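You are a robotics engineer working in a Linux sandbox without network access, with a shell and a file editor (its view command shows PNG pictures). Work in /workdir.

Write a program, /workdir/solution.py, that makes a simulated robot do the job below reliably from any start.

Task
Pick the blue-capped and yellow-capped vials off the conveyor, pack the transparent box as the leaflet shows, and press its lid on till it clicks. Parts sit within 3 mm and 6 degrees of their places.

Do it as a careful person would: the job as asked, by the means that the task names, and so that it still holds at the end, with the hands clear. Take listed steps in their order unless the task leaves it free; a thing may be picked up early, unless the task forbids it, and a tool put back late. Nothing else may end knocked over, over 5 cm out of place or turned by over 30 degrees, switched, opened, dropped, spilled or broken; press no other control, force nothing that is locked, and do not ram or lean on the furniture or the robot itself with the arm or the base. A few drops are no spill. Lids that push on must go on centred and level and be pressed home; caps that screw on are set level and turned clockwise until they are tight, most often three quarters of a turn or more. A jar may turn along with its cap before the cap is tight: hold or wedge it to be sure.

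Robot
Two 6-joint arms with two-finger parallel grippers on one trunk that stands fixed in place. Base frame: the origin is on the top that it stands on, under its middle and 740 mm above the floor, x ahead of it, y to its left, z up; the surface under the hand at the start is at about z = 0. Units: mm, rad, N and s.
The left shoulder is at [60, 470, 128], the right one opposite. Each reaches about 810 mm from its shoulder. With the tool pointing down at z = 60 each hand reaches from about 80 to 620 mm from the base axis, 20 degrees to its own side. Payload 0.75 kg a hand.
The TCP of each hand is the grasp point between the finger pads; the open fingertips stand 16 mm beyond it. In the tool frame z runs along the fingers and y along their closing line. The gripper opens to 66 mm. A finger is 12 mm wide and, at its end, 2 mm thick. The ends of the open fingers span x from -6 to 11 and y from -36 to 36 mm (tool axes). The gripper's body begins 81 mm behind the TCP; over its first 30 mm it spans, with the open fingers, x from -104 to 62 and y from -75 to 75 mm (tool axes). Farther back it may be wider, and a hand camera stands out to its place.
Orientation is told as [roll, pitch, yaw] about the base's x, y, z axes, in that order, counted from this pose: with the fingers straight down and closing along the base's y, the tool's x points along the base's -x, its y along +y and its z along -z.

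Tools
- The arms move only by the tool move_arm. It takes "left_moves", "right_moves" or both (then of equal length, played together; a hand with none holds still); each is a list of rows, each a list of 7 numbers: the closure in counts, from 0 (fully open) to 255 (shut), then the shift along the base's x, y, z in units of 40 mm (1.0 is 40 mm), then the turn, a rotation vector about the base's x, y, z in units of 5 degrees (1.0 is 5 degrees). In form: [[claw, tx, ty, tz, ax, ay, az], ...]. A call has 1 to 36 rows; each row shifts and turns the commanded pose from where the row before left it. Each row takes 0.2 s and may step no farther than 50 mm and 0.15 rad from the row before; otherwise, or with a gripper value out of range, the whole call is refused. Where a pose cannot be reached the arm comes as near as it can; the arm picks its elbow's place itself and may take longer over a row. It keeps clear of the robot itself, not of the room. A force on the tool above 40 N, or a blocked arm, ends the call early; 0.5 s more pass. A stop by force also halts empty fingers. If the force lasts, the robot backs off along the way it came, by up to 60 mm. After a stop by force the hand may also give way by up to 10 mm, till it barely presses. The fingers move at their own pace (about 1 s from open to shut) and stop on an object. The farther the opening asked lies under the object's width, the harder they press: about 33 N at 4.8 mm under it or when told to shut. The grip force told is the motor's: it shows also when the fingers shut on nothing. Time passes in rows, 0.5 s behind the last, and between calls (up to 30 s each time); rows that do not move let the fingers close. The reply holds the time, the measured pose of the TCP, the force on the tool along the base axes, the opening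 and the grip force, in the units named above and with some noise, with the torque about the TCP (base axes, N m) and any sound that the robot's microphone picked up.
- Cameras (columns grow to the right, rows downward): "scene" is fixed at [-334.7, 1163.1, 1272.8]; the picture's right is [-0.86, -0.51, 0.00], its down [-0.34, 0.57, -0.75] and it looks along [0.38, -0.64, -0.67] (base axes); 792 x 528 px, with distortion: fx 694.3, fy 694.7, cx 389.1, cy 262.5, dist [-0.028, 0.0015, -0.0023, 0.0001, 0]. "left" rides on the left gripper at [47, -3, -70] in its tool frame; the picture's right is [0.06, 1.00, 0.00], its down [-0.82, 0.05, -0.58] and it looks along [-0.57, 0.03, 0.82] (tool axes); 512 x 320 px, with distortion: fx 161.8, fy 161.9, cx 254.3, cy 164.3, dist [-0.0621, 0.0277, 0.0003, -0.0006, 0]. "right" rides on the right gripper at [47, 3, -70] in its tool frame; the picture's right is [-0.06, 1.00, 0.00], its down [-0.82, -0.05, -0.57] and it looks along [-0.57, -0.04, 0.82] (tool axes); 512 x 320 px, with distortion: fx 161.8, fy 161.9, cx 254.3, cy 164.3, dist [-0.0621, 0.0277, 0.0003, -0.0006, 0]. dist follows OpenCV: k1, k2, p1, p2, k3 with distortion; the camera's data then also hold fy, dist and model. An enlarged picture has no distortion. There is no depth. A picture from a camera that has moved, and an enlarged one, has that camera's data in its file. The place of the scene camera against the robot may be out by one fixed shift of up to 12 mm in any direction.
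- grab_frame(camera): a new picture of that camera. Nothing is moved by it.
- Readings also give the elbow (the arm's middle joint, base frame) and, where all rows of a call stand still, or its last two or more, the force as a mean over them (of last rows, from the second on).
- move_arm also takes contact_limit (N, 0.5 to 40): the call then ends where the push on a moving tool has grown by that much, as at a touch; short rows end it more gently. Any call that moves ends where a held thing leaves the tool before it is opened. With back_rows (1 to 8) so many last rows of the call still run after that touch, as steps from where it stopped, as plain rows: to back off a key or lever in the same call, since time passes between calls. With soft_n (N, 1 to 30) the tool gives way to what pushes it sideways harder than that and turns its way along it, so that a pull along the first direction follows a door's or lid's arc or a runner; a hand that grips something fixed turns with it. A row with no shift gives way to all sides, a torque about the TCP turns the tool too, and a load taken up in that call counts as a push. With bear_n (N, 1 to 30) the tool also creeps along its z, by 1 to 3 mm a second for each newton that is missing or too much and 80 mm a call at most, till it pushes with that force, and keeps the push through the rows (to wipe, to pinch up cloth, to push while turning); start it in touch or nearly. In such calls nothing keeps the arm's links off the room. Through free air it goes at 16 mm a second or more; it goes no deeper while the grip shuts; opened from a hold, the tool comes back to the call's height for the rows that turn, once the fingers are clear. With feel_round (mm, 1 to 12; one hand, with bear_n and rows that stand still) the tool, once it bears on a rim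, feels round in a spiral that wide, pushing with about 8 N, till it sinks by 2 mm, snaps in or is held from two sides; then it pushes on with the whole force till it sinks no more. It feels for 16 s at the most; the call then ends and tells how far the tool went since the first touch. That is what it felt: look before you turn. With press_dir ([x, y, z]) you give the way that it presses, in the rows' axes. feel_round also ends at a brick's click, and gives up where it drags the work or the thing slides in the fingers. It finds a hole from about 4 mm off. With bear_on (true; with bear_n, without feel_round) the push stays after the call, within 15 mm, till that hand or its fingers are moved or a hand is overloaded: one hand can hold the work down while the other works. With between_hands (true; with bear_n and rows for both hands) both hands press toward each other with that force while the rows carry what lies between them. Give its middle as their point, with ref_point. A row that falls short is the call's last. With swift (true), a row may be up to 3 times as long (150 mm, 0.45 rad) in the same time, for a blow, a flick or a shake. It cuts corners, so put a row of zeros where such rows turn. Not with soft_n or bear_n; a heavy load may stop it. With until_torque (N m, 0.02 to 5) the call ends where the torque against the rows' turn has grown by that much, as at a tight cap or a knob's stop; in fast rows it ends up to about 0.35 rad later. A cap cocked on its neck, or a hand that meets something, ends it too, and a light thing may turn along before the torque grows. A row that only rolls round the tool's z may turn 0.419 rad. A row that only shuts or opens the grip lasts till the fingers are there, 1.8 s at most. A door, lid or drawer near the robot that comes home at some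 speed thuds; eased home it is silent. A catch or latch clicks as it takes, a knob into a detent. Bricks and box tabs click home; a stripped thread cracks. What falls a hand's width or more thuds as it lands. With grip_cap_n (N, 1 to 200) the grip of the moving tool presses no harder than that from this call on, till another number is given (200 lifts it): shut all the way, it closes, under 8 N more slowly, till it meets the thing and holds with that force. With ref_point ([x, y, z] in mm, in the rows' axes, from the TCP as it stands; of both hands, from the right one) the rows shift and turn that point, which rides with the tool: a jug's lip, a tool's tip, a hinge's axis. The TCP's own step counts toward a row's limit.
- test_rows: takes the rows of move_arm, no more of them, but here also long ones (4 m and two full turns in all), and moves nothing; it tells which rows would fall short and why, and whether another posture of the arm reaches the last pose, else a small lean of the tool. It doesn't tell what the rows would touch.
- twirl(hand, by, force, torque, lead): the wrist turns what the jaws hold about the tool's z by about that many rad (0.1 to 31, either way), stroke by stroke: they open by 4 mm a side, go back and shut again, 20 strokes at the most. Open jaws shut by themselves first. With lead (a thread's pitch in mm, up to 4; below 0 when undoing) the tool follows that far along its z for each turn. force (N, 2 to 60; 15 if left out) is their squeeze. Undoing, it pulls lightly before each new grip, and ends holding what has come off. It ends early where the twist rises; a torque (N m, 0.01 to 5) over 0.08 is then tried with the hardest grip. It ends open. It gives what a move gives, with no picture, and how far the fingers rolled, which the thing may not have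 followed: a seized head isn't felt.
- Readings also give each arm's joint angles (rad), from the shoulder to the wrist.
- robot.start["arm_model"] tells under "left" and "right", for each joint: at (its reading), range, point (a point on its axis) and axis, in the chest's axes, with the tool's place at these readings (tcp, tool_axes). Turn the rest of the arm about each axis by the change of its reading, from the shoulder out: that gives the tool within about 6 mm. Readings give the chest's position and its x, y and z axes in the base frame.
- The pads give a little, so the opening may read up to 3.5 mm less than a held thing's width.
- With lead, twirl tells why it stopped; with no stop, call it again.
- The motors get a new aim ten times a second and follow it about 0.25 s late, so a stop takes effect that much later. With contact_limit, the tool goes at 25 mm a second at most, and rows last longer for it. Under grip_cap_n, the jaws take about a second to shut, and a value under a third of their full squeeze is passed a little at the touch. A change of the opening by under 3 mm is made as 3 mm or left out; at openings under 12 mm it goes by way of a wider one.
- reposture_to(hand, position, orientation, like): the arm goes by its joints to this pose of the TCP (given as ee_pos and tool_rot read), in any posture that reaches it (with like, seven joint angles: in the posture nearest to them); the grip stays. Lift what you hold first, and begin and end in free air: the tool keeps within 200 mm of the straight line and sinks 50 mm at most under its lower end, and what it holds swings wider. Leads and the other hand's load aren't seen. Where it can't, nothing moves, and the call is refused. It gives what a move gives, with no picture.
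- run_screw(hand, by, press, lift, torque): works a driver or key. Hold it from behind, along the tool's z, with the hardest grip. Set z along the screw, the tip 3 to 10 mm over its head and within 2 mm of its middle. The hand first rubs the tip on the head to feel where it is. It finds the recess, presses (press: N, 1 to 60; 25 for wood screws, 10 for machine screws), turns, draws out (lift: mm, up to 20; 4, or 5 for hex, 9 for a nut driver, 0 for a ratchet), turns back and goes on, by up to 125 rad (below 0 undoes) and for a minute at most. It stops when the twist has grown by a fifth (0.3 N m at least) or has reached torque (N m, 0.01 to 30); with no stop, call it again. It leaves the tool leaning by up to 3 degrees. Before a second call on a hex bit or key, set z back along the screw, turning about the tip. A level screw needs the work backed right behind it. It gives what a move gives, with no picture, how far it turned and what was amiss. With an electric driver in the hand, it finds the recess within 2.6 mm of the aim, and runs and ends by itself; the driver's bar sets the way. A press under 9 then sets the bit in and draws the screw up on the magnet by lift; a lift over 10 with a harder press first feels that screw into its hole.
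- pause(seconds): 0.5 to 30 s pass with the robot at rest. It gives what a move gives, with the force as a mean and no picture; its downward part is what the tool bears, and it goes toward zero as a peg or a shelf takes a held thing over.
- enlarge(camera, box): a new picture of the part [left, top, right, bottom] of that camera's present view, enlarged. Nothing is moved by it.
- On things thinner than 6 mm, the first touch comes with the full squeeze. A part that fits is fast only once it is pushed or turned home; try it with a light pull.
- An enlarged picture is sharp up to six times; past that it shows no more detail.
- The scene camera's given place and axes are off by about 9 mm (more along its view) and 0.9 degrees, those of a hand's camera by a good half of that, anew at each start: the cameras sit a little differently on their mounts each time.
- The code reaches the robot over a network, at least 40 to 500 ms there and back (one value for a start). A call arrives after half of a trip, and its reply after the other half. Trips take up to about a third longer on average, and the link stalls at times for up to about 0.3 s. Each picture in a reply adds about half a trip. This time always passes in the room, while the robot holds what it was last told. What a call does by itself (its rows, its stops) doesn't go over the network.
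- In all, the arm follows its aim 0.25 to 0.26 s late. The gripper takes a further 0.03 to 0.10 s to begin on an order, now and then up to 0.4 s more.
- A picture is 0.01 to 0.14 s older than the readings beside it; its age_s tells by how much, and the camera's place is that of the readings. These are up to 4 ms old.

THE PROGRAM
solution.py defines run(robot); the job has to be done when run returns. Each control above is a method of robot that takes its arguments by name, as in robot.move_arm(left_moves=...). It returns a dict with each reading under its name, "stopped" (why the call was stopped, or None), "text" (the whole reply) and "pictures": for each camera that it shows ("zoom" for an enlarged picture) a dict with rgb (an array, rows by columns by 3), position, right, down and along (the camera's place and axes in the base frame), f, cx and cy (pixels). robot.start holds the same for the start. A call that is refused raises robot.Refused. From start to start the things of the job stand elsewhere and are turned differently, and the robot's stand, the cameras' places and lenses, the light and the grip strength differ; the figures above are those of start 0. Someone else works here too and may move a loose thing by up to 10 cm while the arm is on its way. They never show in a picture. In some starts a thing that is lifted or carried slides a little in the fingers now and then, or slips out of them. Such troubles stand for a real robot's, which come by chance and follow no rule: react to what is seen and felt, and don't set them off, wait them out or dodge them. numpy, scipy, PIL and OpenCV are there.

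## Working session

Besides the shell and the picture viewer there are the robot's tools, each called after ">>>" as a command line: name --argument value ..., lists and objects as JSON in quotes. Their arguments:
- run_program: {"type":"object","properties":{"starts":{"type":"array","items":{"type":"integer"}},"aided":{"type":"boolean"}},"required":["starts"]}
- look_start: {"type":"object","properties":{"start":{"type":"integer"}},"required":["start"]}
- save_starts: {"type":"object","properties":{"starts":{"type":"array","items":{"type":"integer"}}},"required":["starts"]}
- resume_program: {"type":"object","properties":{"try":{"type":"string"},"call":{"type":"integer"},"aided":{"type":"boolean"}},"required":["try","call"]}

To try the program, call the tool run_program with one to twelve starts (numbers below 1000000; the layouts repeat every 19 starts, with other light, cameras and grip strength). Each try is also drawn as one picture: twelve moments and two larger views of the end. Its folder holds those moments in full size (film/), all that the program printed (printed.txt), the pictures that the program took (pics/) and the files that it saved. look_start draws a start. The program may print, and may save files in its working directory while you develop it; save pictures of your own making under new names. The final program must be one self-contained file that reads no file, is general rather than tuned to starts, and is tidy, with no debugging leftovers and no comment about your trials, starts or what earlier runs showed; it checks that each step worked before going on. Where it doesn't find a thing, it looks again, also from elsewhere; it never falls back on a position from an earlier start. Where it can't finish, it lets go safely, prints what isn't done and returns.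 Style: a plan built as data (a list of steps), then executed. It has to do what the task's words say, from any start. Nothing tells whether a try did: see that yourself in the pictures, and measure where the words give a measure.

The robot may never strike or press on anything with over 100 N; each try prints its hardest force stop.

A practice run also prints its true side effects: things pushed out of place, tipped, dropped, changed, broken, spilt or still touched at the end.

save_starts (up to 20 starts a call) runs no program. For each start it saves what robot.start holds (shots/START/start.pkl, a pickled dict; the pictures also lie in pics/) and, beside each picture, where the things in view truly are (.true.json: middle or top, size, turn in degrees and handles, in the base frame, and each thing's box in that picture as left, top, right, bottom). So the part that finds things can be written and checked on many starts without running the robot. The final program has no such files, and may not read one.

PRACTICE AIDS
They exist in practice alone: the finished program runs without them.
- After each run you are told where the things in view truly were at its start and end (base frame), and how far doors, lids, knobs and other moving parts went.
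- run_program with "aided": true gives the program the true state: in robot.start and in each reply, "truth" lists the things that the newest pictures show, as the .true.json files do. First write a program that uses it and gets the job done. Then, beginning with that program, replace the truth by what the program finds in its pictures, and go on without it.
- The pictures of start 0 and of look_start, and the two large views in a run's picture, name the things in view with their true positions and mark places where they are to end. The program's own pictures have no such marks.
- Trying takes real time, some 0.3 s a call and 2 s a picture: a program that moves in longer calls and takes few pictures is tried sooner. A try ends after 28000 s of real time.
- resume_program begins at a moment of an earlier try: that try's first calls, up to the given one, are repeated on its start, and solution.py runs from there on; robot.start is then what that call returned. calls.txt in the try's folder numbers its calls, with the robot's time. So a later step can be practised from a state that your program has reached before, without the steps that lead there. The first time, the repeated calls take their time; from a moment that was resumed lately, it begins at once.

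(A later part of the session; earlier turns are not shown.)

>>> run_program --starts '[500,501,502,503,504,505,506,507,508,509,510,511]'

```text
start 500: the program ran to its end; ended at 837 s after 476 calls; force stops 0; side effects: none; picture: runs/033_start500/film.png
truly, at the start (base frame, mm): vial insert middle [68.0, 266.0, 19.0], turned -31.0 degrees; blue-capped sample vial middle [339.0, 408.0, 74.0], turned 121.0 degrees; blue-capped sample vial middle [331.0, 160.0, 74.0], turned -161.0 degrees; yellow-capped solvent vial middle [325.0, 215.0, 74.0], turned -135.0 degrees; blue-capped sample vial middle [320.0, 346.0, 74.0], turned -20.0 degrees; blue-capped sample vial middle [335.0, 95.0, 74.0], turned -50.0 degrees; yellow-capped solvent vial middle [329.0, 33.0, 74.0], turned -91.0 degrees; blue-capped sample vial middle [326.0, -26.0, 74.0], turned -84.0 degrees; blue-capped sample vial middle [339.0, -154.0, 74.0], turned 33.0 degrees; yellow-capped solvent vial middle [334.0, -207.0, 74.0], turned -138.0 degrees; blue-capped sample vial middle [325.0, -266.0, 74.0], turned -90.0 degrees; blue-capped sample vial middle [327.0, -325.0, 74.0], turned -108.0 degrees; yellow-capped solvent vial middle [328.0, -387.0, 74.0], turned -125.0 degrees; desiccant canister middle [432.0, -135.0, 16.0], turned 109.0 degrees; transparent lid middle [104.0, -279.0, 16.0], turned -3.0 degrees; red-capped sample vial middle [334.0, -84.0, 74.0], turned -134.0 degrees
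truly, at the end (base frame, mm): vial insert middle [173.0, -24.0, 23.0], turned -90.0 degrees; blue-capped sample vial middle [214.0, 63.0, 31.0], turned 61.0 degrees; blue-capped sample vial middle [213.0, 22.0, 31.0], turned -134.0 degrees; yellow-capped solvent vial middle [172.0, 63.0, 31.0], turned -180.0 degrees; blue-capped sample vial middle [131.0, 22.0, 31.0], turned -95.0 degrees; blue-capped sample vial middle [131.0, 63.0, 31.0], turned -79.0 degrees; yellow-capped solvent vial middle [173.0, 20.0, 31.0], turned -107.0 degrees; blue-capped sample vial middle [214.0, -70.0, 31.0], turned -115.0 degrees; blue-capped sample vial middle [133.0, -70.0, 31.0], turned 3.0 degrees; yellow-capped solvent vial middle [173.0, -110.0, 31.0], turned -93.0 degrees; blue-capped sample vial middle [133.0, -111.0, 31.0], turned -135.0 degrees; blue-capped sample vial middle [214.0, -110.0, 31.0], turned -63.0 degrees; yellow-capped solvent vial middle [173.0, -70.0, 31.0], turned -66.0 degrees; desiccant canister middle [174.0, -24.0, 38.0], turned -176.0 degrees; transparent lid middle [174.0, -25.0, 72.0], turned 90.0 degrees; red-capped sample vial middle [334.0, -84.0, 74.0], turned -134.0 degrees

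start 501: the program ran to its end; ended at 827 s after 491 calls; force stops 0; side effects: none; picture: runs/033_start501/film.png
truly, at the start (base frame, mm): vial insert middle [161.0, 274.0, 19.0], turned -144.0 degrees; blue-capped sample vial middle [335.0, 366.0, 74.0], turned 0.0 degrees; blue-capped sample vial middle [339.0, 291.0, 74.0], turned 116.0 degrees; yellow-capped solvent vial middle [325.0, 215.0, 74.0], turned -135.0 degrees; blue-capped sample vial middle [332.0, 152.0, 74.0], turned -117.0 degrees; blue-capped sample vial middle [335.0, 95.0, 74.0], turned -50.0 degrees; yellow-capped solvent vial middle [329.0, 33.0, 74.0], turned -91.0 degrees; blue-capped sample vial middle [328.0, -31.0, 74.0], turned -94.0 degrees; blue-capped sample vial middle [334.0, -146.0, 74.0], turned -117.0 degrees; yellow-capped solvent vial middle [334.0, -207.0, 74.0], turned -138.0 degrees; blue-capped sample vial middle [325.0, -266.0, 74.0], turned -90.0 degrees; blue-capped sample vial middle [327.0, -325.0, 74.0], turned -108.0 degrees; yellow-capped solvent vial middle [328.0, -387.0, 74.0], turned -125.0 degrees; desiccant canister middle [414.0, -354.0, 16.0], turned 123.0 degrees; transparent lid middle [205.0, -272.0, 16.0], turned 9.0 degrees; red-capped sample vial middle [334.0, -84.0, 74.0], turned -134.0 degrees
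truly, at the end (base frame, mm): vial insert middle [174.0, -23.0, 23.0], turned -90.0 degrees; blue-capped sample vial middle [134.0, 21.0, 31.0], turned -1.0 degrees; blue-capped sample vial middle [215.0, 63.0, 31.0], turned 55.0 degrees; yellow-capped solvent vial middle [174.0, 64.0, 31.0], turned 179.0 degrees; blue-capped sample vial middle [216.0, 21.0, 31.0], turned -88.0 degrees; blue-capped sample vial middle [134.0, 63.0, 31.0], turned -80.0 degrees; yellow-capped solvent vial middle [174.0, 23.0, 31.0], turned -107.0 degrees; blue-capped sample vial middle [132.0, -110.0, 31.0], turned -50.0 degrees; blue-capped sample vial middle [214.0, -68.0, 31.0], turned -134.0 degrees; yellow-capped solvent vial middle [173.0, -110.0, 31.0], turned -95.0 degrees; blue-capped sample vial middle [132.0, -69.0, 31.0], turned -121.0 degrees; blue-capped sample vial middle [214.0, -110.0, 31.0], turned -65.0 degrees; yellow-capped solvent vial middle [174.0, -68.0, 31.0], turned -66.0 degrees; desiccant canister middle [174.0, -24.0, 38.0], turned 180.0 degrees; transparent lid middle [175.0, -24.0, 72.0], turned 90.0 degrees; red-capped sample vial middle [334.0, -84.0, 74.0], turned -134.0 degrees
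put the desiccant into the middle of the insert: the desiccant is no longer where it was

start 502: the program ran to its end; ended at 763 s after 457 calls; force stops 0; side effects: none; picture: runs/033_start502/film.png
truly, at the start (base frame, mm): vial insert middle [159.0, 291.0, 19.0], turned 29.0 degrees; blue-capped sample vial middle [385.0, 456.0, 74.0], turned 102.0 degrees; blue-capped sample vial middle [371.0, 352.0, 74.0], turned -156.0 degrees; yellow-capped solvent vial middle [390.0, 266.0, 74.0], turned 79.0 degrees; blue-capped sample vial middle [380.0, 407.0, 74.0], turned -15.0 degrees; blue-capped sample vial middle [385.0, 145.0, 74.0], turned -50.0 degrees; yellow-capped solvent vial middle [379.0, 83.0, 74.0], turned -91.0 degrees; blue-capped sample vial middle [376.0, 24.0, 74.0], turned -84.0 degrees; blue-capped sample vial middle [384.0, -96.0, 74.0], turned -117.0 degrees; yellow-capped solvent vial middle [389.0, -141.0, 74.0], turned 9.0 degrees; blue-capped sample vial middle [375.0, -203.0, 74.0], turned -88.0 degrees; blue-capped sample vial middle [377.0, -275.0, 74.0], turned -108.0 degrees; yellow-capped solvent vial middle [382.0, -395.0, 74.0], turned -83.0 degrees; desiccant canister middle [115.0, -69.0, 16.0], turned -60.0 degrees; transparent lid middle [106.0, -274.0, 16.0], turned -25.0 degrees; red-capped sample vial middle [384.0, -34.0, 74.0], turned -134.0 degrees
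truly, at the end (base frame, mm): vial insert middle [223.0, 27.0, 23.0], turned 90.0 degrees; blue-capped sample vial middle [263.0, 72.0, 31.0], turned 87.0 degrees; blue-capped sample vial middle [181.0, -17.0, 31.0], turned -142.0 degrees; yellow-capped solvent vial middle [222.0, 73.0, 31.0], turned 33.0 degrees; blue-capped sample vial middle [181.0, 72.0, 31.0], turned -15.0 degrees; blue-capped sample vial middle [181.0, 113.0, 31.0], turned -96.0 degrees; yellow-capped solvent vial middle [224.0, 114.0, 31.0], turned -136.0 degrees; blue-capped sample vial middle [264.0, 113.0, 31.0], turned -70.0 degrees; blue-capped sample vial middle [264.0, -59.0, 31.0], turned -88.0 degrees; yellow-capped solvent vial middle [222.0, -18.0, 31.0], turned 39.0 degrees; blue-capped sample vial middle [181.0, -60.0, 31.0], turned -133.0 degrees; blue-capped sample vial middle [263.0, -19.0, 31.0], turned -108.0 degrees; yellow-capped solvent vial middle [222.0, -60.0, 31.0], turned -24.0 degrees; desiccant canister middle [223.0, 26.0, 38.0], turned -76.0 degrees; transparent lid middle [224.0, 26.0, 72.0], turned -90.0 degrees

start 503: the program ran to its end; ended at 799 s after 462 calls; force stops 0; side effects: none; picture: runs/033_start503/film.png
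truly, at the start (base frame, mm): vial insert middle [182.0, 309.0, 19.0], turned -15.0 degrees; blue-capped sample vial middle [421.0, 423.0, 74.0], turned -124.0 degrees; blue-capped sample vial middle [435.0, 374.0, 74.0], turned -103.0 degrees; yellow-capped solvent vial middle [426.0, 315.0, 74.0], turned -135.0 degrees; blue-capped sample vial middle [432.0, 252.0, 74.0], turned -117.0 degrees; blue-capped sample vial middle [424.0, 470.0, 74.0], turned 94.0 degrees; yellow-capped solvent vial middle [429.0, 133.0, 74.0], turned -91.0 degrees; blue-capped sample vial middle [426.0, 74.0, 74.0], turned -84.0 degrees; blue-capped sample vial middle [435.0, -96.0, 74.0], turned 16.0 degrees; yellow-capped solvent vial middle [422.0, 178.0, 74.0], turned 35.0 degrees; blue-capped sample vial middle [425.0, -166.0, 74.0], turned -90.0 degrees; blue-capped sample vial middle [427.0, -225.0, 74.0], turned -108.0 degrees; yellow-capped solvent vial middle [429.0, -304.0, 74.0], turned 47.0 degrees; desiccant canister middle [139.0, 92.0, 16.0], turned -102.0 degrees; transparent lid middle [166.0, -270.0, 16.0], turned -55.0 degrees; red-capped sample vial middle [434.0, 16.0, 74.0], turned -134.0 degrees
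truly, at the end (base frame, mm): vial insert middle [273.0, 77.0, 23.0], turned -90.0 degrees; blue-capped sample vial middle [233.0, 164.0, 31.0], turned 161.0 degrees; blue-capped sample vial middle [232.0, 123.0, 31.0], turned -86.0 degrees; yellow-capped solvent vial middle [273.0, 123.0, 31.0], turned -165.0 degrees; blue-capped sample vial middle [316.0, 163.0, 31.0], turned -174.0 degrees; blue-capped sample vial middle [315.0, 122.0, 31.0], turned 72.0 degrees; yellow-capped solvent vial middle [275.0, 163.0, 31.0], turned -136.0 degrees; blue-capped sample vial middle [313.0, 33.0, 31.0], turned -70.0 degrees; blue-capped sample vial middle [231.0, 32.0, 31.0], turned -19.0 degrees; yellow-capped solvent vial middle [272.0, 33.0, 31.0], turned 19.0 degrees; blue-capped sample vial middle [313.0, -10.0, 31.0], turned -59.0 degrees; blue-capped sample vial middle [231.0, -9.0, 31.0], turned -138.0 degrees; yellow-capped solvent vial middle [272.0, -8.0, 31.0], turned 104.0 degrees; desiccant canister middle [273.0, 77.0, 38.0], turned -88.0 degrees; transparent lid middle [274.0, 76.0, 72.0], turned -90.0 degrees

start 504: the program ran to its end; ended at 722 s after 457 calls; force stops 0; side effects: none; picture: runs/033_start504/film.png
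truly, at the start (base frame, mm): vial insert middle [130.0, 285.0, 19.0], turned 149.0 degrees; blue-capped sample vial middle [322.0, 323.0, 74.0], turned 51.0 degrees; blue-capped sample vial middle [336.0, 374.0, 74.0], turned -55.0 degrees; yellow-capped solvent vial middle [325.0, 215.0, 74.0], turned -135.0 degrees; blue-capped sample vial middle [332.0, 152.0, 74.0], turned -117.0 degrees; blue-capped sample vial middle [335.0, 95.0, 74.0], turned -50.0 degrees; yellow-capped solvent vial middle [329.0, 33.0, 74.0], turned -91.0 degrees; blue-capped sample vial middle [328.0, -15.0, 74.0], turned -98.0 degrees; blue-capped sample vial middle [334.0, -146.0, 74.0], turned -117.0 degrees; yellow-capped solvent vial middle [334.0, -207.0, 74.0], turned -138.0 degrees; blue-capped sample vial middle [324.0, -254.0, 74.0], turned 2.0 degrees; blue-capped sample vial middle [330.0, -456.0, 74.0], turned -53.0 degrees; yellow-capped solvent vial middle [328.0, -387.0, 74.0], turned -125.0 degrees; desiccant canister middle [264.0, -179.0, 16.0], turned -143.0 degrees; transparent lid middle [92.0, -272.0, 16.0], turned -166.0 degrees; red-capped sample vial middle [334.0, -84.0, 74.0], turned -134.0 degrees
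truly, at the end (base frame, mm): vial insert middle [175.0, -24.0, 23.0], turned 90.0 degrees; blue-capped sample vial middle [215.0, 63.0, 31.0], turned -10.0 degrees; blue-capped sample vial middle [215.0, 22.0, 31.0], turned -36.0 degrees; yellow-capped solvent vial middle [175.0, 62.0, 31.0], turned 175.0 degrees; blue-capped sample vial middle [133.0, 22.0, 31.0], turned -87.0 degrees; blue-capped sample vial middle [134.0, 62.0, 31.0], turned -81.0 degrees; yellow-capped solvent vial middle [174.0, 21.0, 31.0], turned -106.0 degrees; blue-capped sample vial middle [134.0, -109.0, 31.0], turned -140.0 degrees; blue-capped sample vial middle [215.0, -110.0, 31.0], turned -73.0 degrees; yellow-capped solvent vial middle [175.0, -69.0, 31.0], turned -109.0 degrees; blue-capped sample vial middle [133.0, -69.0, 31.0], turned -29.0 degrees; blue-capped sample vial middle [215.0, -68.0, 31.0], turned -54.0 degrees; yellow-capped solvent vial middle [175.0, -110.0, 31.0], turned -52.0 degrees; desiccant canister middle [174.0, -24.0, 38.0], turned -113.0 degrees; transparent lid middle [176.0, -24.0, 72.0], turned -90.0 degrees; red-capped sample vial middle [334.0, -84.0, 74.0], turned -134.0 degrees

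start 505: the program ran to its end; ended at 734 s after 458 calls; force stops 0; side effects: none; picture: runs/033_start505/film.png
truly, at the start (base frame, mm): vial insert middle [195.0, 297.0, 19.0], turned 10.0 degrees; blue-capped sample vial middle [436.0, 406.0, 74.0], turned -88.0 degrees; blue-capped sample vial middle [439.0, 324.0, 74.0], turned 95.0 degrees; yellow-capped solvent vial middle [426.0, 265.0, 74.0], turned -135.0 degrees; blue-capped sample vial middle [435.0, 222.0, 74.0], turned 2.0 degrees; blue-capped sample vial middle [435.0, 145.0, 74.0], turned -50.0 degrees; yellow-capped solvent vial middle [429.0, 83.0, 74.0], turned -91.0 degrees; blue-capped sample vial middle [425.0, 14.0, 74.0], turned -88.0 degrees; blue-capped sample vial middle [434.0, -96.0, 74.0], turned -117.0 degrees; yellow-capped solvent vial middle [434.0, -157.0, 74.0], turned -138.0 degrees; blue-capped sample vial middle [432.0, -222.0, 74.0], turned -90.0 degrees; blue-capped sample vial middle [431.0, -395.0, 74.0], turned -3.0 degrees; yellow-capped solvent vial middle [428.0, -337.0, 74.0], turned -125.0 degrees; desiccant canister middle [379.0, 32.0, 16.0], turned -115.0 degrees; transparent lid middle [143.0, -256.0, 16.0], turned -48.0 degrees; red-capped sample vial middle [434.0, -34.0, 74.0], turned -134.0 degrees
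truly, at the end (base frame, mm): vial insert middle [273.0, 27.0, 23.0], turned -90.0 degrees; blue-capped sample vial middle [313.0, 72.0, 31.0], turned -88.0 degrees; blue-capped sample vial middle [231.0, 114.0, 31.0], turned 20.0 degrees; yellow-capped solvent vial middle [272.0, 114.0, 31.0], turned 165.0 degrees; blue-capped sample vial middle [314.0, 113.0, 31.0], turned -58.0 degrees; blue-capped sample vial middle [231.0, 72.0, 31.0], turned -5.0 degrees; yellow-capped solvent vial middle [273.0, 73.0, 31.0], turned -105.0 degrees; blue-capped sample vial middle [313.0, -18.0, 31.0], turned -72.0 degrees; blue-capped sample vial middle [313.0, -59.0, 31.0], turned -88.0 degrees; yellow-capped solvent vial middle [272.0, -60.0, 31.0], turned -98.0 degrees; blue-capped sample vial middle [231.0, -19.0, 31.0], turned -121.0 degrees; blue-capped sample vial middle [232.0, -60.0, 31.0], turned -18.0 degrees; yellow-capped solvent vial middle [273.0, -18.0, 31.0], turned -81.0 degrees; desiccant canister middle [272.0, 28.0, 38.0], turned -175.0 degrees; transparent lid middle [274.0, 26.0, 72.0], turned -90.0 degrees

start 506: the program ran to its end; ended at 1527 s after 818 calls; force stops 0; side effects: none; picture: runs/033_start506/film.png
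truly, at the start (base frame, mm): vial insert middle [274.0, 366.0, 19.0], turned -179.0 degrees; blue-capped sample vial middle [440.0, 397.0, 74.0], turned 173.0 degrees; blue-capped sample vial middle [428.0, 511.0, 74.0], turned -13.0 degrees; yellow-capped solvent vial middle [426.0, 315.0, 74.0], turned -135.0 degrees; blue-capped sample vial middle [425.0, 266.0, 74.0], turned 143.0 degrees; blue-capped sample vial middle [424.0, 205.0, 74.0], turned -52.0 degrees; yellow-capped solvent vial middle [429.0, 133.0, 74.0], turned -91.0 degrees; blue-capped sample vial middle [430.0, 90.0, 74.0], turned -82.0 degrees; blue-capped sample vial middle [434.0, -46.0, 74.0], turned -117.0 degrees; yellow-capped solvent vial middle [439.0, -363.0, 74.0], turned -120.0 degrees; blue-capped sample vial middle [429.0, -152.0, 74.0], turned -92.0 degrees; yellow-capped solvent vial middle [428.0, -287.0, 74.0], turned -125.0 degrees; desiccant canister middle [522.0, -36.0, 16.0], turned 13.0 degrees; transparent lid middle [206.0, -254.0, 16.0], turned -166.0 degrees; red-capped sample vial middle [434.0, 16.0, 74.0], turned -134.0 degrees; large transparent box middle [275.0, 75.0, 31.0], turned -90.0 degrees
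truly, at the end (base frame, mm): vial insert middle [273.0, 74.0, 23.0], turned 90.0 degrees; blue-capped sample vial middle [231.0, 120.0, 31.0], turned -172.0 degrees; blue-capped sample vial middle [428.0, 511.0, 74.0], turned -13.0 degrees; yellow-capped solvent vial middle [272.0, 119.0, 31.0], turned -164.0 degrees; blue-capped sample vial middle [314.0, 119.0, 31.0], turned 142.0 degrees; blue-capped sample vial middle [232.0, 160.0, 31.0], turned -112.0 degrees; yellow-capped solvent vial middle [273.0, 159.0, 31.0], turned -136.0 degrees; blue-capped sample vial middle [313.0, 30.0, 31.0], turned -67.0 degrees; blue-capped sample vial middle [313.0, -13.0, 31.0], turned -177.0 degrees; yellow-capped solvent vial middle [273.0, 29.0, 31.0], turned -75.0 degrees; blue-capped sample vial middle [231.0, 29.0, 31.0], turned -138.0 degrees; blue-capped sample vial middle [231.0, -13.0, 31.0], turned -48.0 degrees; yellow-capped solvent vial middle [273.0, -13.0, 31.0], turned -80.0 degrees; transparent lid middle [206.0, -254.0, 16.0], turned -166.0 degrees
put the insert into the box: the insert is no longer where it was
put blue-capped vial 8 into an outer row: the blue-capped vial is nowhere to be seen
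put blue-capped vial 8 into an outer row: the blue-capped vial is nowhere to be seen
put blue-capped vial 8 into an outer row: the blue-capped vial is nowhere to be seen
put blue-capped vial 8 into an outer row: the blue-capped vial is nowhere to be seen
Not done: put blue-capped vial 8 into an outer row; put the desiccant into the middle of the insert; press the lid on till it clicks

start 507: the program ran to its end; ended at 845 s after 475 calls; force stops 0; side effects: none; picture: runs/033_start507/film.png
truly, at the start (base frame, mm): vial insert middle [249.0, 356.0, 19.0], turned 177.0 degrees; blue-capped sample vial middle [429.0, 487.0, 74.0], turned -86.0 degrees; blue-capped sample vial middle [426.0, 376.0, 74.0], turned -102.0 degrees; yellow-capped solvent vial middle [426.0, 315.0, 74.0], turned -135.0 degrees; blue-capped sample vial middle [432.0, 252.0, 74.0], turned -117.0 degrees; blue-capped sample vial middle [424.0, 175.0, 74.0], turned 12.0 degrees; yellow-capped solvent vial middle [429.0, 133.0, 74.0], turned -91.0 degrees; blue-capped sample vial middle [426.0, 74.0, 74.0], turned -84.0 degrees; blue-capped sample vial middle [434.0, -46.0, 74.0], turned -117.0 degrees; yellow-capped solvent vial middle [434.0, -107.0, 74.0], turned -138.0 degrees; blue-capped sample vial middle [425.0, -166.0, 74.0], turned -90.0 degrees; blue-capped sample vial middle [427.0, -225.0, 74.0], turned -108.0 degrees; yellow-capped solvent vial middle [428.0, -287.0, 74.0], turned -125.0 degrees; desiccant canister middle [512.0, 13.0, 16.0], turned 154.0 degrees; transparent lid middle [120.0, -290.0, 16.0], turned -152.0 degrees; red-capped sample vial middle [434.0, 16.0, 74.0], turned -134.0 degrees
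truly, at the end (base frame, mm): vial insert middle [273.0, 77.0, 23.0], turned 90.0 degrees; blue-capped sample vial middle [231.0, 123.0, 31.0], turned -86.0 degrees; blue-capped sample vial middle [313.0, 123.0, 31.0], turned -86.0 degrees; yellow-capped solvent vial middle [272.0, 123.0, 31.0], turned -164.0 degrees; blue-capped sample vial middle [313.0, 163.0, 31.0], turned -86.0 degrees; blue-capped sample vial middle [231.0, 164.0, 31.0], turned -33.0 degrees; yellow-capped solvent vial middle [273.0, 163.0, 31.0], turned -136.0 degrees; blue-capped sample vial middle [314.0, 31.0, 31.0], turned -69.0 degrees; blue-capped sample vial middle [315.0, -9.0, 31.0], turned -132.0 degrees; yellow-capped solvent vial middle [273.0, 32.0, 31.0], turned -108.0 degrees; blue-capped sample vial middle [231.0, 32.0, 31.0], turned -119.0 degrees; blue-capped sample vial middle [231.0, -10.0, 31.0], turned -48.0 degrees; yellow-capped solvent vial middle [272.0, -10.0, 31.0], turned -65.0 degrees; desiccant canister middle [273.0, 76.0, 38.0], turned 154.0 degrees; transparent lid middle [274.0, 76.0, 72.0], turned 90.0 degrees

start 508: the program ran to its end; ended at 736 s after 464 calls; force stops 0; side effects: none; picture: runs/033_start508/film.png
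truly, at the start (base frame, mm): vial insert middle [41.0, 278.0, 19.0], turned -17.0 degrees; blue-capped sample vial middle [387.0, 398.0, 74.0], turned -91.0 degrees; blue-capped sample vial middle [387.0, 455.0, 74.0], turned -136.0 degrees; yellow-capped solvent vial middle [389.0, 280.0, 74.0], turned -79.0 degrees; blue-capped sample vial middle [382.0, 202.0, 74.0], turned -117.0 degrees; blue-capped sample vial middle [385.0, 145.0, 74.0], turned -50.0 degrees; yellow-capped solvent vial middle [372.0, 100.0, 74.0], turned -86.0 degrees; blue-capped sample vial middle [376.0, 43.0, 74.0], turned -85.0 degrees; blue-capped sample vial middle [384.0, -96.0, 74.0], turned -117.0 degrees; yellow-capped solvent vial middle [384.0, -157.0, 74.0], turned -138.0 degrees; blue-capped sample vial middle [380.0, -224.0, 74.0], turned -85.0 degrees; blue-capped sample vial middle [377.0, -275.0, 74.0], turned -108.0 degrees; yellow-capped solvent vial middle [372.0, -389.0, 74.0], turned -17.0 degrees; desiccant canister middle [425.0, -215.0, 16.0], turned 78.0 degrees; transparent lid middle [147.0, -254.0, 16.0], turned -93.0 degrees; red-capped sample vial middle [384.0, -34.0, 74.0], turned -134.0 degrees
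truly, at the end (base frame, mm): vial insert middle [224.0, 25.0, 23.0], turned 90.0 degrees; blue-capped sample vial middle [183.0, 71.0, 31.0], turned -92.0 degrees; blue-capped sample vial middle [265.0, 110.0, 31.0], turned 162.0 degrees; yellow-capped solvent vial middle [223.0, 70.0, 31.0], turned -112.0 degrees; blue-capped sample vial middle [264.0, 70.0, 31.0], turned -103.0 degrees; yellow-capped solvent vial middle [224.0, 111.0, 31.0], turned -117.0 degrees; blue-capped sample vial middle [182.0, -19.0, 31.0], turned -176.0 degrees; blue-capped sample vial middle [264.0, -63.0, 31.0], turned -78.0 degrees; yellow-capped solvent vial middle [223.0, -21.0, 31.0], turned -110.0 degrees; blue-capped sample vial middle [182.0, -61.0, 31.0], turned -115.0 degrees; blue-capped sample vial middle [264.0, -21.0, 31.0], turned -108.0 degrees; yellow-capped solvent vial middle [222.0, -62.0, 31.0], turned 56.0 degrees; desiccant canister middle [223.0, 24.0, 38.0], turned -27.0 degrees; transparent lid middle [224.0, 24.0, 72.0], turned -90.0 degrees

start 509: the program ran to its end; ended at 825 s after 485 calls; force stops 0; side effects: none; picture: runs/033_start509/film.png
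truly, at the start (base frame, mm): vial insert middle [221.0, 542.0, 19.0], turned 80.0 degrees; blue-capped sample vial middle [426.0, 536.0, 74.0], turned 99.0 degrees; blue-capped sample vial middle [429.0, 411.0, 74.0], turned -95.0 degrees; yellow-capped solvent vial middle [425.0, 366.0, 74.0], turned -135.0 degrees; blue-capped sample vial middle [432.0, 302.0, 74.0], turned -117.0 degrees; blue-capped sample vial middle [439.0, 235.0, 74.0], turned -153.0 degrees; yellow-capped solvent vial middle [429.0, 183.0, 74.0], turned -91.0 degrees; blue-capped sample vial middle [425.0, 118.0, 74.0], turned -86.0 degrees; blue-capped sample vial middle [428.0, 22.0, 74.0], turned 83.0 degrees; yellow-capped solvent vial middle [434.0, -57.0, 74.0], turned -138.0 degrees; blue-capped sample vial middle [437.0, -114.0, 74.0], turned -89.0 degrees; blue-capped sample vial middle [427.0, -175.0, 74.0], turned -108.0 degrees; yellow-capped solvent vial middle [438.0, -290.0, 74.0], turned 137.0 degrees; desiccant canister middle [93.0, 148.0, 16.0], turned 2.0 degrees; transparent lid middle [136.0, -196.0, 16.0], turned -131.0 degrees; large transparent box middle [275.0, 125.0, 31.0], turned -90.0 degrees
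truly, at the end (base frame, mm): vial insert middle [273.0, 125.0, 23.0], turned -90.0 degrees; blue-capped sample vial middle [231.0, 211.0, 31.0], turned 84.0 degrees; blue-capped sample vial middle [314.0, 212.0, 31.0], turned -154.0 degrees; yellow-capped solvent vial middle [272.0, 212.0, 31.0], turned 165.0 degrees; blue-capped sample vial middle [314.0, 81.0, 31.0], turned -116.0 degrees; blue-capped sample vial middle [231.0, 81.0, 31.0], turned -123.0 degrees; yellow-capped solvent vial middle [273.0, 170.0, 31.0], turned -105.0 degrees; blue-capped sample vial middle [313.0, 171.0, 31.0], turned -40.0 degrees; blue-capped sample vial middle [231.0, 171.0, 31.0], turned 38.0 degrees; yellow-capped solvent vial middle [272.0, 80.0, 31.0], turned -109.0 degrees; blue-capped sample vial middle [313.0, 39.0, 31.0], turned -58.0 degrees; blue-capped sample vial middle [231.0, 39.0, 31.0], turned -62.0 degrees; yellow-capped solvent vial middle [272.0, 39.0, 31.0], turned -162.0 degrees; desiccant canister middle [273.0, 126.0, 38.0], turned 33.0 degrees; transparent lid middle [274.0, 126.0, 72.0], turned -90.0 degrees; large transparent box middle [274.0, 126.0, 31.0], turned -90.0 degrees

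start 510: the program ran to its end; ended at 718 s after 456 calls; force stops 0; side effects: none; picture: runs/033_start510/film.png
truly, at the start (base frame, mm): vial insert middle [292.0, 389.0, 19.0], turned 84.0 degrees; blue-capped sample vial middle [438.0, 463.0, 74.0], turned -98.0 degrees; blue-capped sample vial middle [426.0, 376.0, 74.0], turned -102.0 degrees; yellow-capped solvent vial middle [426.0, 315.0, 74.0], turned -135.0 degrees; blue-capped sample vial middle [424.0, 269.0, 74.0], turned -137.0 degrees; blue-capped sample vial middle [435.0, 195.0, 74.0], turned -50.0 degrees; yellow-capped solvent vial middle [429.0, 133.0, 74.0], turned -91.0 degrees; blue-capped sample vial middle [426.0, 74.0, 74.0], turned -84.0 degrees; blue-capped sample vial middle [434.0, -46.0, 74.0], turned -117.0 degrees; yellow-capped solvent vial middle [434.0, -107.0, 74.0], turned -138.0 degrees; blue-capped sample vial middle [430.0, -347.0, 74.0], turned 45.0 degrees; blue-capped sample vial middle [440.0, -235.0, 74.0], turned -176.0 degrees; yellow-capped solvent vial middle [428.0, -287.0, 74.0], turned -125.0 degrees; desiccant canister middle [271.0, -94.0, 16.0], turned -74.0 degrees; transparent lid middle [171.0, -246.0, 16.0], turned 149.0 degrees; red-capped sample vial middle [434.0, 16.0, 74.0], turned -134.0 degrees
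truly, at the end (base frame, mm): vial insert middle [275.0, 77.0, 23.0], turned 90.0 degrees; blue-capped sample vial middle [234.0, 123.0, 31.0], turned -113.0 degrees; blue-capped sample vial middle [315.0, 123.0, 31.0], turned -117.0 degrees; yellow-capped solvent vial middle [275.0, 123.0, 31.0], turned -165.0 degrees; blue-capped sample vial middle [316.0, 164.0, 31.0], turned 164.0 degrees; blue-capped sample vial middle [315.0, 32.0, 31.0], turned -51.0 degrees; yellow-capped solvent vial middle [274.0, 164.0, 31.0], turned -136.0 degrees; blue-capped sample vial middle [234.0, 164.0, 31.0], turned -129.0 degrees; blue-capped sample vial middle [315.0, -9.0, 31.0], turned -179.0 degrees; yellow-capped solvent vial middle [274.0, 32.0, 31.0], turned -123.0 degrees; blue-capped sample vial middle [234.0, -9.0, 31.0], turned 120.0 degrees; blue-capped sample vial middle [233.0, 33.0, 31.0], turned 169.0 degrees; yellow-capped solvent vial middle [274.0, -9.0, 31.0], turned -65.0 degrees; desiccant canister middle [275.0, 78.0, 38.0], turned -59.0 degrees; transparent lid middle [274.0, 76.0, 72.0], turned 90.0 degrees

start 511: the program ran to its end; ended at 810 s after 464 calls; force stops 0; side effects: none; picture: runs/033_start511/film.png
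truly, at the start (base frame, mm): vial insert middle [243.0, 459.0, 19.0], turned -124.0 degrees; blue-capped sample vial middle [438.0, 492.0, 74.0], turned -82.0 degrees; blue-capped sample vial middle [420.0, 418.0, 74.0], turned 28.0 degrees; yellow-capped solvent vial middle [426.0, 365.0, 74.0], turned -135.0 degrees; blue-capped sample vial middle [432.0, 302.0, 74.0], turned -117.0 degrees; blue-capped sample vial middle [438.0, 257.0, 74.0], turned 77.0 degrees; yellow-capped solvent vial middle [429.0, 183.0, 74.0], turned -91.0 degrees; blue-capped sample vial middle [432.0, 113.0, 74.0], turned -92.0 degrees; blue-capped sample vial middle [421.0, 1.0, 74.0], turned 124.0 degrees; yellow-capped solvent vial middle [434.0, -57.0, 74.0], turned -138.0 degrees; blue-capped sample vial middle [436.0, -129.0, 74.0], turned -91.0 degrees; blue-capped sample vial middle [427.0, -175.0, 74.0], turned -108.0 degrees; yellow-capped solvent vial middle [420.0, -242.0, 74.0], turned 54.0 degrees; desiccant canister middle [62.0, 138.0, 16.0], turned -164.0 degrees; transparent lid middle [156.0, -262.0, 16.0], turned -69.0 degrees; red-capped sample vial middle [434.0, 66.0, 74.0], turned -134.0 degrees
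truly, at the end (base frame, mm): vial insert middle [275.0, 125.0, 23.0], turned -90.0 degrees; blue-capped sample vial middle [316.0, 170.0, 31.0], turned -97.0 degrees; blue-capped sample vial middle [315.0, 81.0, 31.0], turned 13.0 degrees; yellow-capped solvent vial middle [274.0, 211.0, 31.0], turned 163.0 degrees; blue-capped sample vial middle [233.0, 210.0, 31.0], turned -86.0 degrees; blue-capped sample vial middle [234.0, 81.0, 31.0], turned 106.0 degrees; yellow-capped solvent vial middle [274.0, 171.0, 31.0], turned -106.0 degrees; blue-capped sample vial middle [315.0, 212.0, 31.0], turned -123.0 degrees; blue-capped sample vial middle [234.0, 171.0, 31.0], turned 64.0 degrees; yellow-capped solvent vial middle [274.0, 79.0, 31.0], turned -109.0 degrees; blue-capped sample vial middle [315.0, 39.0, 31.0], turned -60.0 degrees; blue-capped sample vial middle [234.0, 38.0, 31.0], turned -63.0 degrees; yellow-capped solvent vial middle [275.0, 38.0, 31.0], turned 114.0 degrees; desiccant canister middle [274.0, 126.0, 38.0], turned -134.0 degrees; transparent lid middle [274.0, 126.0, 72.0], turned -90.0 degrees; large transparent box middle [274.0, 126.0, 31.0], turned -90.0 degrees
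```

View /workdir/runs/033_start506/film.png

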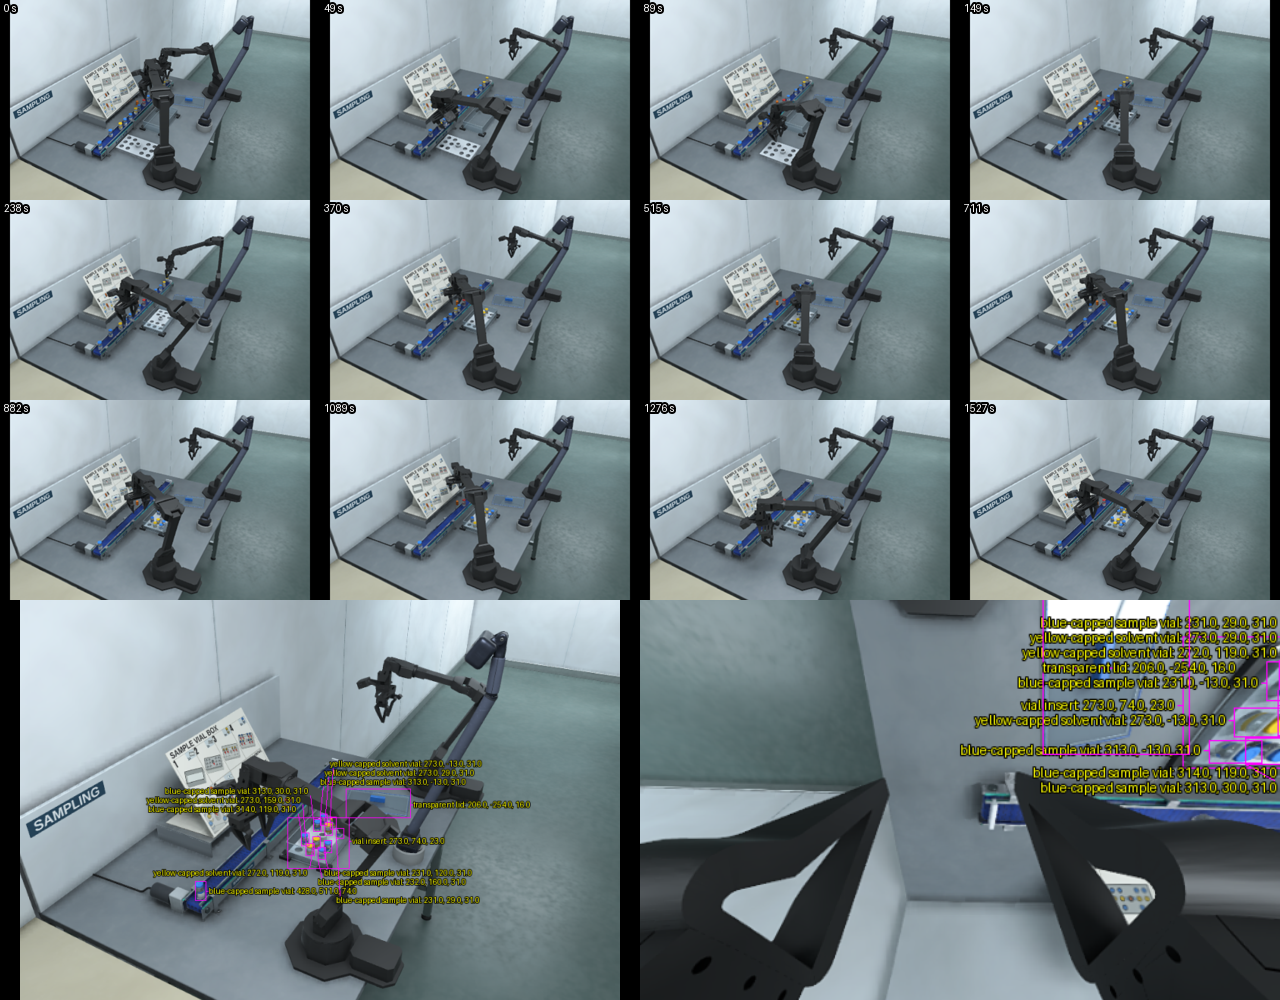

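```bash
cd /workdir; ls runs/033_start506 | head; ls runs/033_start506/pics | wc -l; grep -n -E "grab_frame|enlarge" runs/033_start506/calls.txt | cut -c1-140 | sed -n 1,60p; cat vw.py; cat cmp.py | head -60; cat dev/hook.py | head -120
```

```text
calls.txt
film
film.png
pics
printed.txt
solution.py
606
4:4 9.7 s grab_frame
6:6 12.4 s enlarge
8:8 19.9 s enlarge
10:10 25.1 s enlarge
12:12 28.4 s enlarge
14:14 31.9 s enlarge
16:16 37.5 s enlarge
18:18 40.8 s enlarge
20:20 44.1 s enlarge
22:22 49.2 s enlarge
24:24 58.0 s grab_frame
26:26 62.0 s grab_frame
28:28 66.2 s grab_frame
30:30 72.2 s grab_frame
33:33 78.9 s grab_frame
36:36 85.1 s grab_frame
40:40 91.1 s grab_frame
43:43 96.7 s grab_frame
46:46 104.2 s grab_frame
53:53 117.1 s grab_frame
57:57 127.3 s grab_frame
59:59 129.6 s grab_frame
64:64 136.4 s grab_frame
71:71 147.1 s grab_frame
76:76 154.4 s grab_frame
78:78 159.1 s grab_frame
81:81 168.5 s enlarge
83:83 175.1 s grab_frame
85:85 178.3 s enlarge
87:87 181.9 s grab_frame
89:89 185.2 s enlarge
91:91 189.0 s grab_frame
93:93 192.7 s grab_frame
95:95 196.1 s enlarge
97:97 200.7 s grab_frame
100:100 211.2 s grab_frame
102:102 214.5 s grab_frame
105:105 222.1 s grab_frame
107:107 225.5 s grab_frame
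110:110 230.6 s enlarge
116:116 240.6 s enlarge
119:119 249.2 s enlarge
121:121 251.6 s enlarge
126:126 258.3 s enlarge
133:133 267.0 s enlarge
136:136 270.5 s enlarge
141:141 282.6 s enlarge
147:147 292.6 s enlarge
150:150 298.6 s enlarge
152:152 300.8 s enlarge
157:157 307.0 s enlarge
159:159 309.0 s enlarge
163:163 314.0 s enlarge
168:168 324.9 s enlarge
175:175 336.0 s enlarge
178:178 342.6 s enlarge
180:180 345.0 s enlarge
185:185 351.6 s enlarge
188:188 355.1 s enlarge
191:191 359.4 s enlarge
# vw.py run "[calls]" [columns] [scale]: recorded views with their fits, without a replay
from devlib import *
KINDS={k.name:k for k in (INSERT,BOX,LID,DESICCANT,*VIALS)}
class FA:
    def __init__(s,r): s.l=r['lens']; s.tool=r['tool']; s.width=r['width']; s.load=r['load'] and Thing(KINDS[r['load'][0]],r['load'][1].copy()); s.side=r['side']; s.angles=r['angles']
    def lens(s): return s.l
    def read_camera(s,t): pass
    def tool_at(s,a): return s.tool
class Run:
    def __init__(s,run):
        d=glob.glob(f'/workdir/runs/{run.replace("_","_start") if "start" not in run else run}')[0]; s.name=d.split('/')[-1]
        s.start,s.log=pickle.load(open(d+'/rec.pkl','rb')); s.views,s.fits=pickle.load(open(d+'/views.pkl','rb'))
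    def view(s,call):
        call=min(s.views,key=lambda c:abs(c-call)); r=s.views[call]
        v=View(list(unpack(s.log[call-1][2])['pictures'].values())[0],FA(r)); v.call=call; v.things=[Thing(KINDS[n],p) for n,p in r['things']]; return v
    def drawn(s,call,scale=1.2,fits=True):
        v=s.view(call); G={}
        for c,name,o,pose,share,count in s.fits:
            k=(name,tuple(np.round(pose[:3,3]/40)))
            if c==v.call and fits and (k not in G or count*share>=G[k][3]*G[k][4]): G[k]=(name,o,pose,share,count)
        F=sorted(G.values(),key=lambda f:-f[3]*f[4])[:8]
        im=draw(v,[(v.pose@f[2],getattr(KINDS[f[0]],f[1])) for f in F if f[3]>0.3],scale)
        cv2.putText(im,f'{s.name[-3:]}:{v.call} '+' '.join('%s %.2f/%d'%(f[0][:3],f[3],f[4]) for f in F[:4]),(3,14),0,0.45,(255,255,0),1); return im
if __name__=='__main__':
    R=Run(sys.argv[1]); sheet([R.drawn(c,float(sys.argv[4]) if len(sys.argv)>4 else 1.2) for c in eval(sys.argv[2])],int(sys.argv[3]) if len(sys.argv)>3 else 3)
from rp import *
run=sys.argv[1]; worst=[0,0]
orig=Replay.__getattr__
def ga(s,name):
    f=orig(s,name)
    def call(**k):
        if s.i<len(s.log) and s.log[s.i][0]==name:
            old=s.log[s.i][1]
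            for key in k:
                if key.endswith('_moves') or key=='box':
                    a,b=np.array(k[key],float),np.array(old.get(key,[]),float)
                    d=np.abs(a-b).max() if a.shape==b.shape else 99
                    if d>1e-3 and not worst[1]: worst[1]=s.i; print('first difference at',s.i,d)
        return f(**k)
    return call
Replay.__getattr__=ga
m=replay(run,len(sys.argv)<3); print('replayed',m.rob.i,'of',len(m.rob.log)); print([l for l in m._LOG if 'STEP 16' in l])

# ================= development only =================
import pickle as _pk, time as _time, traceback as _tb
np.set_printoptions(precision=2, suppress=True, linewidth=200)
_real_run = run
_LOG = []; _STATE = {'rec': None}
def _say(*a):
    rec = _STATE['rec']; _LOG.append('[%d] ' % (len(rec.log) if isinstance(rec, _Rec) else rec.i if rec else 0) + ' '.join(str(x) for x in a))
_U = np.repeat([1, DEG], 3)
def _wrap(cls, name, after):
    old = getattr(cls, name)
    def new(self, *a, **k):
        try: r = old(self, *a, **k)
        except Trouble as t:
            _say('  !', name, t); raise
        after(self, r, *a, **k); return r
    setattr(cls, name, new)
def _lean(R): return np.arccos(-R[2, 2]) / DEG
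_wrap(Hands, 'choose_arm', lambda s, r, thing, seat: _say('grasp', r[0].side, thing.kind.name, thing.place, '->', seat[:3, 3], 'cost %.1f lean %.0f z %.1f' % (s.choose_grasp(r[0], thing, seat)[0], _lean(r[1]), r[1][2, 3])))
_wrap(Hands, 'measure', lambda s, r, arm, thing: _say('  measured', None if r is None else gap(thing.pose, r) / _U))
_wrap(Job, 'find', lambda s, r, *a: _say('found', r.kind.name, r.place, '%.0f' % (heading(r.pose) / DEG)))
_wrap(Hands, 'pick', lambda s, r, arm, *a: _say('  picked width', arm.width, 'held', untwist(inv(PINCH) @ arm.load.pose)[:3]))
_oml = Hands.measure_load
def _nml(view, *a):
    r = _oml(view, *a)
    if r is None: _say('  load unseen'); return r
    h = inv(view.arm.tool @ PINCH) @ r.pose; ax = h[:3, 2]; t = -h[2, 3] / ax[2]
    _say('  load at pinch x,y %.2f %.2f height %.1f swing %.1f roll %.1f share %.2f n %d w %.1f' % (*(h[:3, 3] + t * ax)[:2], t, np.arctan2(ax[0], -ax[2]) / DEG, np.arcsin(ax[1]) / DEG, r.share, r.count, view.arm.width))
    return r
Hands.measure_load = staticmethod(_nml)
_wrap(Hands, 'inspect', lambda s, r, arm, holder: _say('  holder', 'kept' if r is holder.pose else gap(holder.pose, r) / _U))
_wrap(Hands, 'sinks', lambda s, r, arm, holder, seat, height: _say('  sinks', r, 'off', gap(seat, arm.tool @ arm.load.pose) / _U))
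_VIEWS = {}; _FITS = []
def _call():
    rec = _STATE['rec']; return len(rec.log) if isinstance(rec, _Rec) else rec.i
def _seen(s, v, *a, **k):
    v.call = _call(); arm = v.arm
    _VIEWS[v.call] = dict(pose=v.pose, tool=arm.tool, lens=arm.lens(), width=arm.width, side=arm.side, angles=arm.angles, load=arm.load and (arm.load.kind.name, arm.load.pose.copy()), things=[(t.kind.name, t.pose.copy()) for t in s.things])
_wrap(Bench, 'look', _seen)
_ofit = fit
def fit(view, outline, guess, *a, **k):
    r = _ofit(view, outline, guess, *a, **k)
    if hasattr(outline, '__self__'): _FITS.append((getattr(view, 'call', 0), outline.__self__.name, outline.__name__, inv(view.pose) @ r.pose, r.share, r.count))
    return r
_wrap(Arm, 'nudge', lambda s, r, goal, point, **k: _say('    nudge miss', gap(goal @ frame(point), s.tool @ frame(point)) / _U, 'z %.1f' % carry(s.tool, point)[2], 'F', s.force))
_wrap(Calibration, 'learn', lambda s, r, view, mark, found: _say('learn', view.arm.side, mark.kind.name, '%.2f' % r, mark.place, '%.2f' % (heading(mark.pose) / DEG), 'share %.2f n %d' % (found.share, found.count)))
_wrap(Job, 'survey_conveyor', lambda s, r: _say('survey', [(t.kind.name[0], *np.round(t.place[:2]).astype(int).tolist()) for t in s.bench.things if t.kind in VIALS]))
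class _Rec:
    def __init__(s, robot): s._r = robot; s.log = []; s.start = robot.start; s.Refused = robot.Refused
    def __getattr__(s, name):
        f = getattr(s._r, name)
        def call(**k):
            r = f(**k); s.log.append((name, k, _pack(r)))
            if 'bear_n' in k: _say('  bear', k['bear_n'], r['left_ft_force'], r['right_ft_force'])
            extra = [l for l in r['text'].split('\n') if 'heard' in l or 'stopped' in l or 'short' in l or 'reach' in l]
            if extra: _say('   ##', extra)
            return r
        return call
def _pack(r):
    r = dict(r)
    if r.get('pictures'): r['pictures'] = {c: {**p, 'rgb': cv2.imencode('.png', np.asarray(p['rgb']))[1]} for c, p in r['pictures'].items()}
    return r
import io as _io
_KINDS = {k.name: k for k in (INSERT, BOX, LID, DESICCANT, *VIALS)}
class _P(_pk.Pickler):
    def persistent_id(s, o):
        if isinstance(o, Part): return ('kind', o.name)
        if o is _STATE['rec']: return ('robot', '')
        if isinstance(o, type) and globals().get(o.__name__) is o: return ('class', o.__name__)
class _Un(_pk.Unpickler):
    def persistent_load(s, p): return _KINDS[p[1]] if p[0] == 'kind' else _STATE['rec'] if p[0] == 'robot' else globals()[p[1]]
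def _stepped(index, step):
    def action(job, *a):
        rec = _STATE['rec']; _say('STEP', index, step.title)
        if isinstance(rec, _Rec):
            f = _io.BytesIO(); _P(f).dump(job); _CK[index] = _CK.get(index) or (len(rec.log), f.getvalue())
        try: step.action(job, *a)
        except Trouble as t:
            _say('TROUBLE', t); raise
    return step._replace(action=action)
_CK = {}
PLAN[:] = [_stepped(i, s) for i, s in enumerate(PLAN)]
_Job = Job
def run(robot):
    global Job
    rec = _STATE['rec'] = _Rec(robot); t = _time.time(); c = _time.process_time()
    if 'RESUME' in globals():
        import base64, zlib
        job = _Un(_io.BytesIO(zlib.decompress(base64.b64decode(RESUME[1])))).load(); _init = _Job.__init__
        _Job.__init__ = lambda s, r: s.__dict__.update(job.__dict__); del PLAN[:RESUME[0]]
        if 'EXPERIMENT' in globals(): PLAN[:] = [Step('experiment', EXPERIMENT)]
    try: _real_run(rec)
    except Exception: print(_tb.format_exc()[-700:])
    finally:
        _pk.dump((_pack(robot.start), rec.log), open('rec.pkl', 'wb')); _pk.dump(_CK, open('ck.pkl', 'wb')); _pk.dump((_VIEWS, _FITS), open('views.pkl', 'wb')); open('log.txt', 'w').write('\n'.join(_LOG) + '\n')
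        print('real %.0f s, cpu %.0f s, calls %d, pictures %d' % (_time.time() - t, _time.process_time() - c, len(rec.log), sum(n in ('grab_frame', 'enlarge') for n, _, _ in rec.log)))
_wrap(Hands, 'draw_out', lambda s, r, arm: _say('  drawn to', s.origin[:3, 3], '%.0f' % (heading(s.origin) / DEG), arm.force))
```

```bash
cd /workdir && ls runs/033_start506/pics | sed -n 60,100p; cat devlib.py | head -60; cat mk.sh; cat rp.py
```

```text
105_zoom.png
107_right.json
107_right.png
110_zoom.json
110_zoom.png
112_right.json
112_right.png
114_zoom.json
114_zoom.png
117_right.json
117_right.png
119_right.json
119_right.png
121_zoom.json
121_zoom.png
124_right.json
124_right.png
127_left.json
127_left.png
130_left.json
130_left.png
133_right.json
133_right.png
136_right.json
136_right.png
139_zoom.json
139_zoom.png
146_zoom.json
146_zoom.png
149_zoom.json
149_zoom.png
152_zoom.json
152_zoom.png
157_zoom.json
157_zoom.png
165_zoom.json
165_zoom.png
168_zoom.json
168_zoom.png
174_zoom.json
174_zoom.png
import pickle, glob, json, sys, time, numpy as np, cv2, types
from tools_common import load, truth
from view import sheet
np.set_printoptions(linewidth=220,suppress=True,precision=2)
src=''.join(open(f).read() for f in sorted(glob.glob('/workdir/src/*.py')))
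open('/workdir/tmp/sol.py','w').write(src); sys.path.insert(0,'/workdir/tmp')
import sol
from sol import *
class Fake:
    def __init__(s,start): s.start=start
def draw(view,items,s=2,crop=None):
    im=cv2.resize(view.rgb.astype(np.uint8),None,fx=s,fy=s,interpolation=cv2.INTER_CUBIC)
    for (pose,outline),c in zip(items,[(255,0,0),(0,255,0),(255,0,255),(255,255,0),(0,255,255)]*5):
        T=inv(view.pose)@pose; o=outline(inv(T)[:3,3]) if callable(outline) else outline
        P=carry(T,o.points if hasattr(o,'points') else o)
        for (x,y),v in zip(view.pixels(P),view.shows(P)):
            if abs(x)<5000 and abs(y)<5000: cv2.circle(im,(int(((x+.5)*s-.5)*16),int(((y+.5)*s-.5)*16)),16,c if v else (90,90,255),-1,cv2.LINE_AA,4)
    return im
def unpack(r):
    r=dict(r)
    if r.get('pictures'): r['pictures']={c:{**p,'rgb':cv2.imdecode(p['rgb'],1)} for c,p in r['pictures'].items()}
    return r
class End(BaseException): pass
class Replay:
    class Refused(Exception): pass
    def __init__(s,run,stop=None):
        d=glob.glob(f'/workdir/runs/{run}*')[0] if not run.startswith('/') else run
        if '_' in run and not run.startswith('/'): d=f'/workdir/runs/{run}'
        st,s.log=pickle.load(open(d+'/rec.pkl','rb')); s.start=unpack(st); s.i=0; s.stop=stop
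    def __getattr__(s,name):
        if name.startswith('__'): raise AttributeError(name)
        def call(**k):
            if s.i>=len(s.log) or s.i==s.stop: raise End()
            n,_,r=s.log[s.i]
            if n!=name: print('replay diverged at',s.i,n,name); raise End()
            s.i+=1; return unpack(r)
        return call
#!/bin/bash
# mk.sh [extra dev file]: development build with the recorder
cat src/*.py $1 dev/hook.py > solution.py
# replay a run with the solution that made it (or the present sources); keeps views and fits
import sys, types, importlib.util
from devlib import *
def replay(run, present=False, patch=None, stop=None):
    d=f'/workdir/runs/{run}'
    text=(src+open('/workdir/dev/hook.py').read()) if present else open(d+'/solution.py').read()
    m=types.ModuleType('m'); sys.modules['m']=m; exec(compile(text,'m','exec'),m.__dict__)
    rob=Replay(run,stop); m._STATE['rec']=rob; m.views={}; m.fits=[]; m.jobs=[]
    ol=m.Bench.look
    def look(s,*a,**k):
        v=ol(s,*a,**k); v.call=rob.i; m.views[rob.i]=v; v.pose0=v.pose; v.tool0=v.arm.tool; v.load0=v.arm.load and m.Thing(v.arm.load.kind,v.arm.load.pose.copy()); return v
    m.Bench.look=look
    of=m.fit
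    def fit(view,outline,guess,*a,**k):
        r=of(view,outline,guess,*a,**k); m.fits.append((getattr(view,'call',0),outline,inv(view.pose)@guess,r._replace(pose=inv(view.pose)@r.pose))); return r
    m.fit=fit
    oi=m.Job.__init__
    def init(s,r): oi(s,r); m.jobs.append(s)
    m.Job.__init__=init
    if patch: patch(m)
    try: m._real_run(rob)
    except End: pass
    except Exception as e: print('replay error',repr(e))
    m.job=m.jobs[0]; m.rob=rob
    return m
def drawn(m,call,s=1.5,best=True):
    v=m.views[call]; F=[f for f in m.fits if f[0]==call]
    if best:
        G={}
        for f in F:
            k=(f[1].__self__.name,tuple(np.round(f[3].pose[:3,3]/25)))
            if k not in G or f[3].count>=G[k][3].count: G[k]=f
        F=list(G.values())
    im=draw(v,[(v.pose@f[3].pose,f[1]) for f in F],s)
    cv2.putText(im,f'{call} '+' '.join('%s %.2f/%d'%(f[1].__self__.name[:3],f[3].share,f[3].count) for f in F[:6]),(3,14),0,0.45,(255,255,0),1)
    return im
if __name__=='__main__':
    m=replay(sys.argv[1]); calls=eval(sys.argv[2]); s=float(sys.argv[4]) if len(sys.argv)>4 else 1.0
    calls=[min(m.views,key=lambda c:abs(c-x)) for x in calls]
    sheet([drawn(m,c,s) for c in calls],int(sys.argv[3]) if len(sys.argv)>3 else 3)
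```

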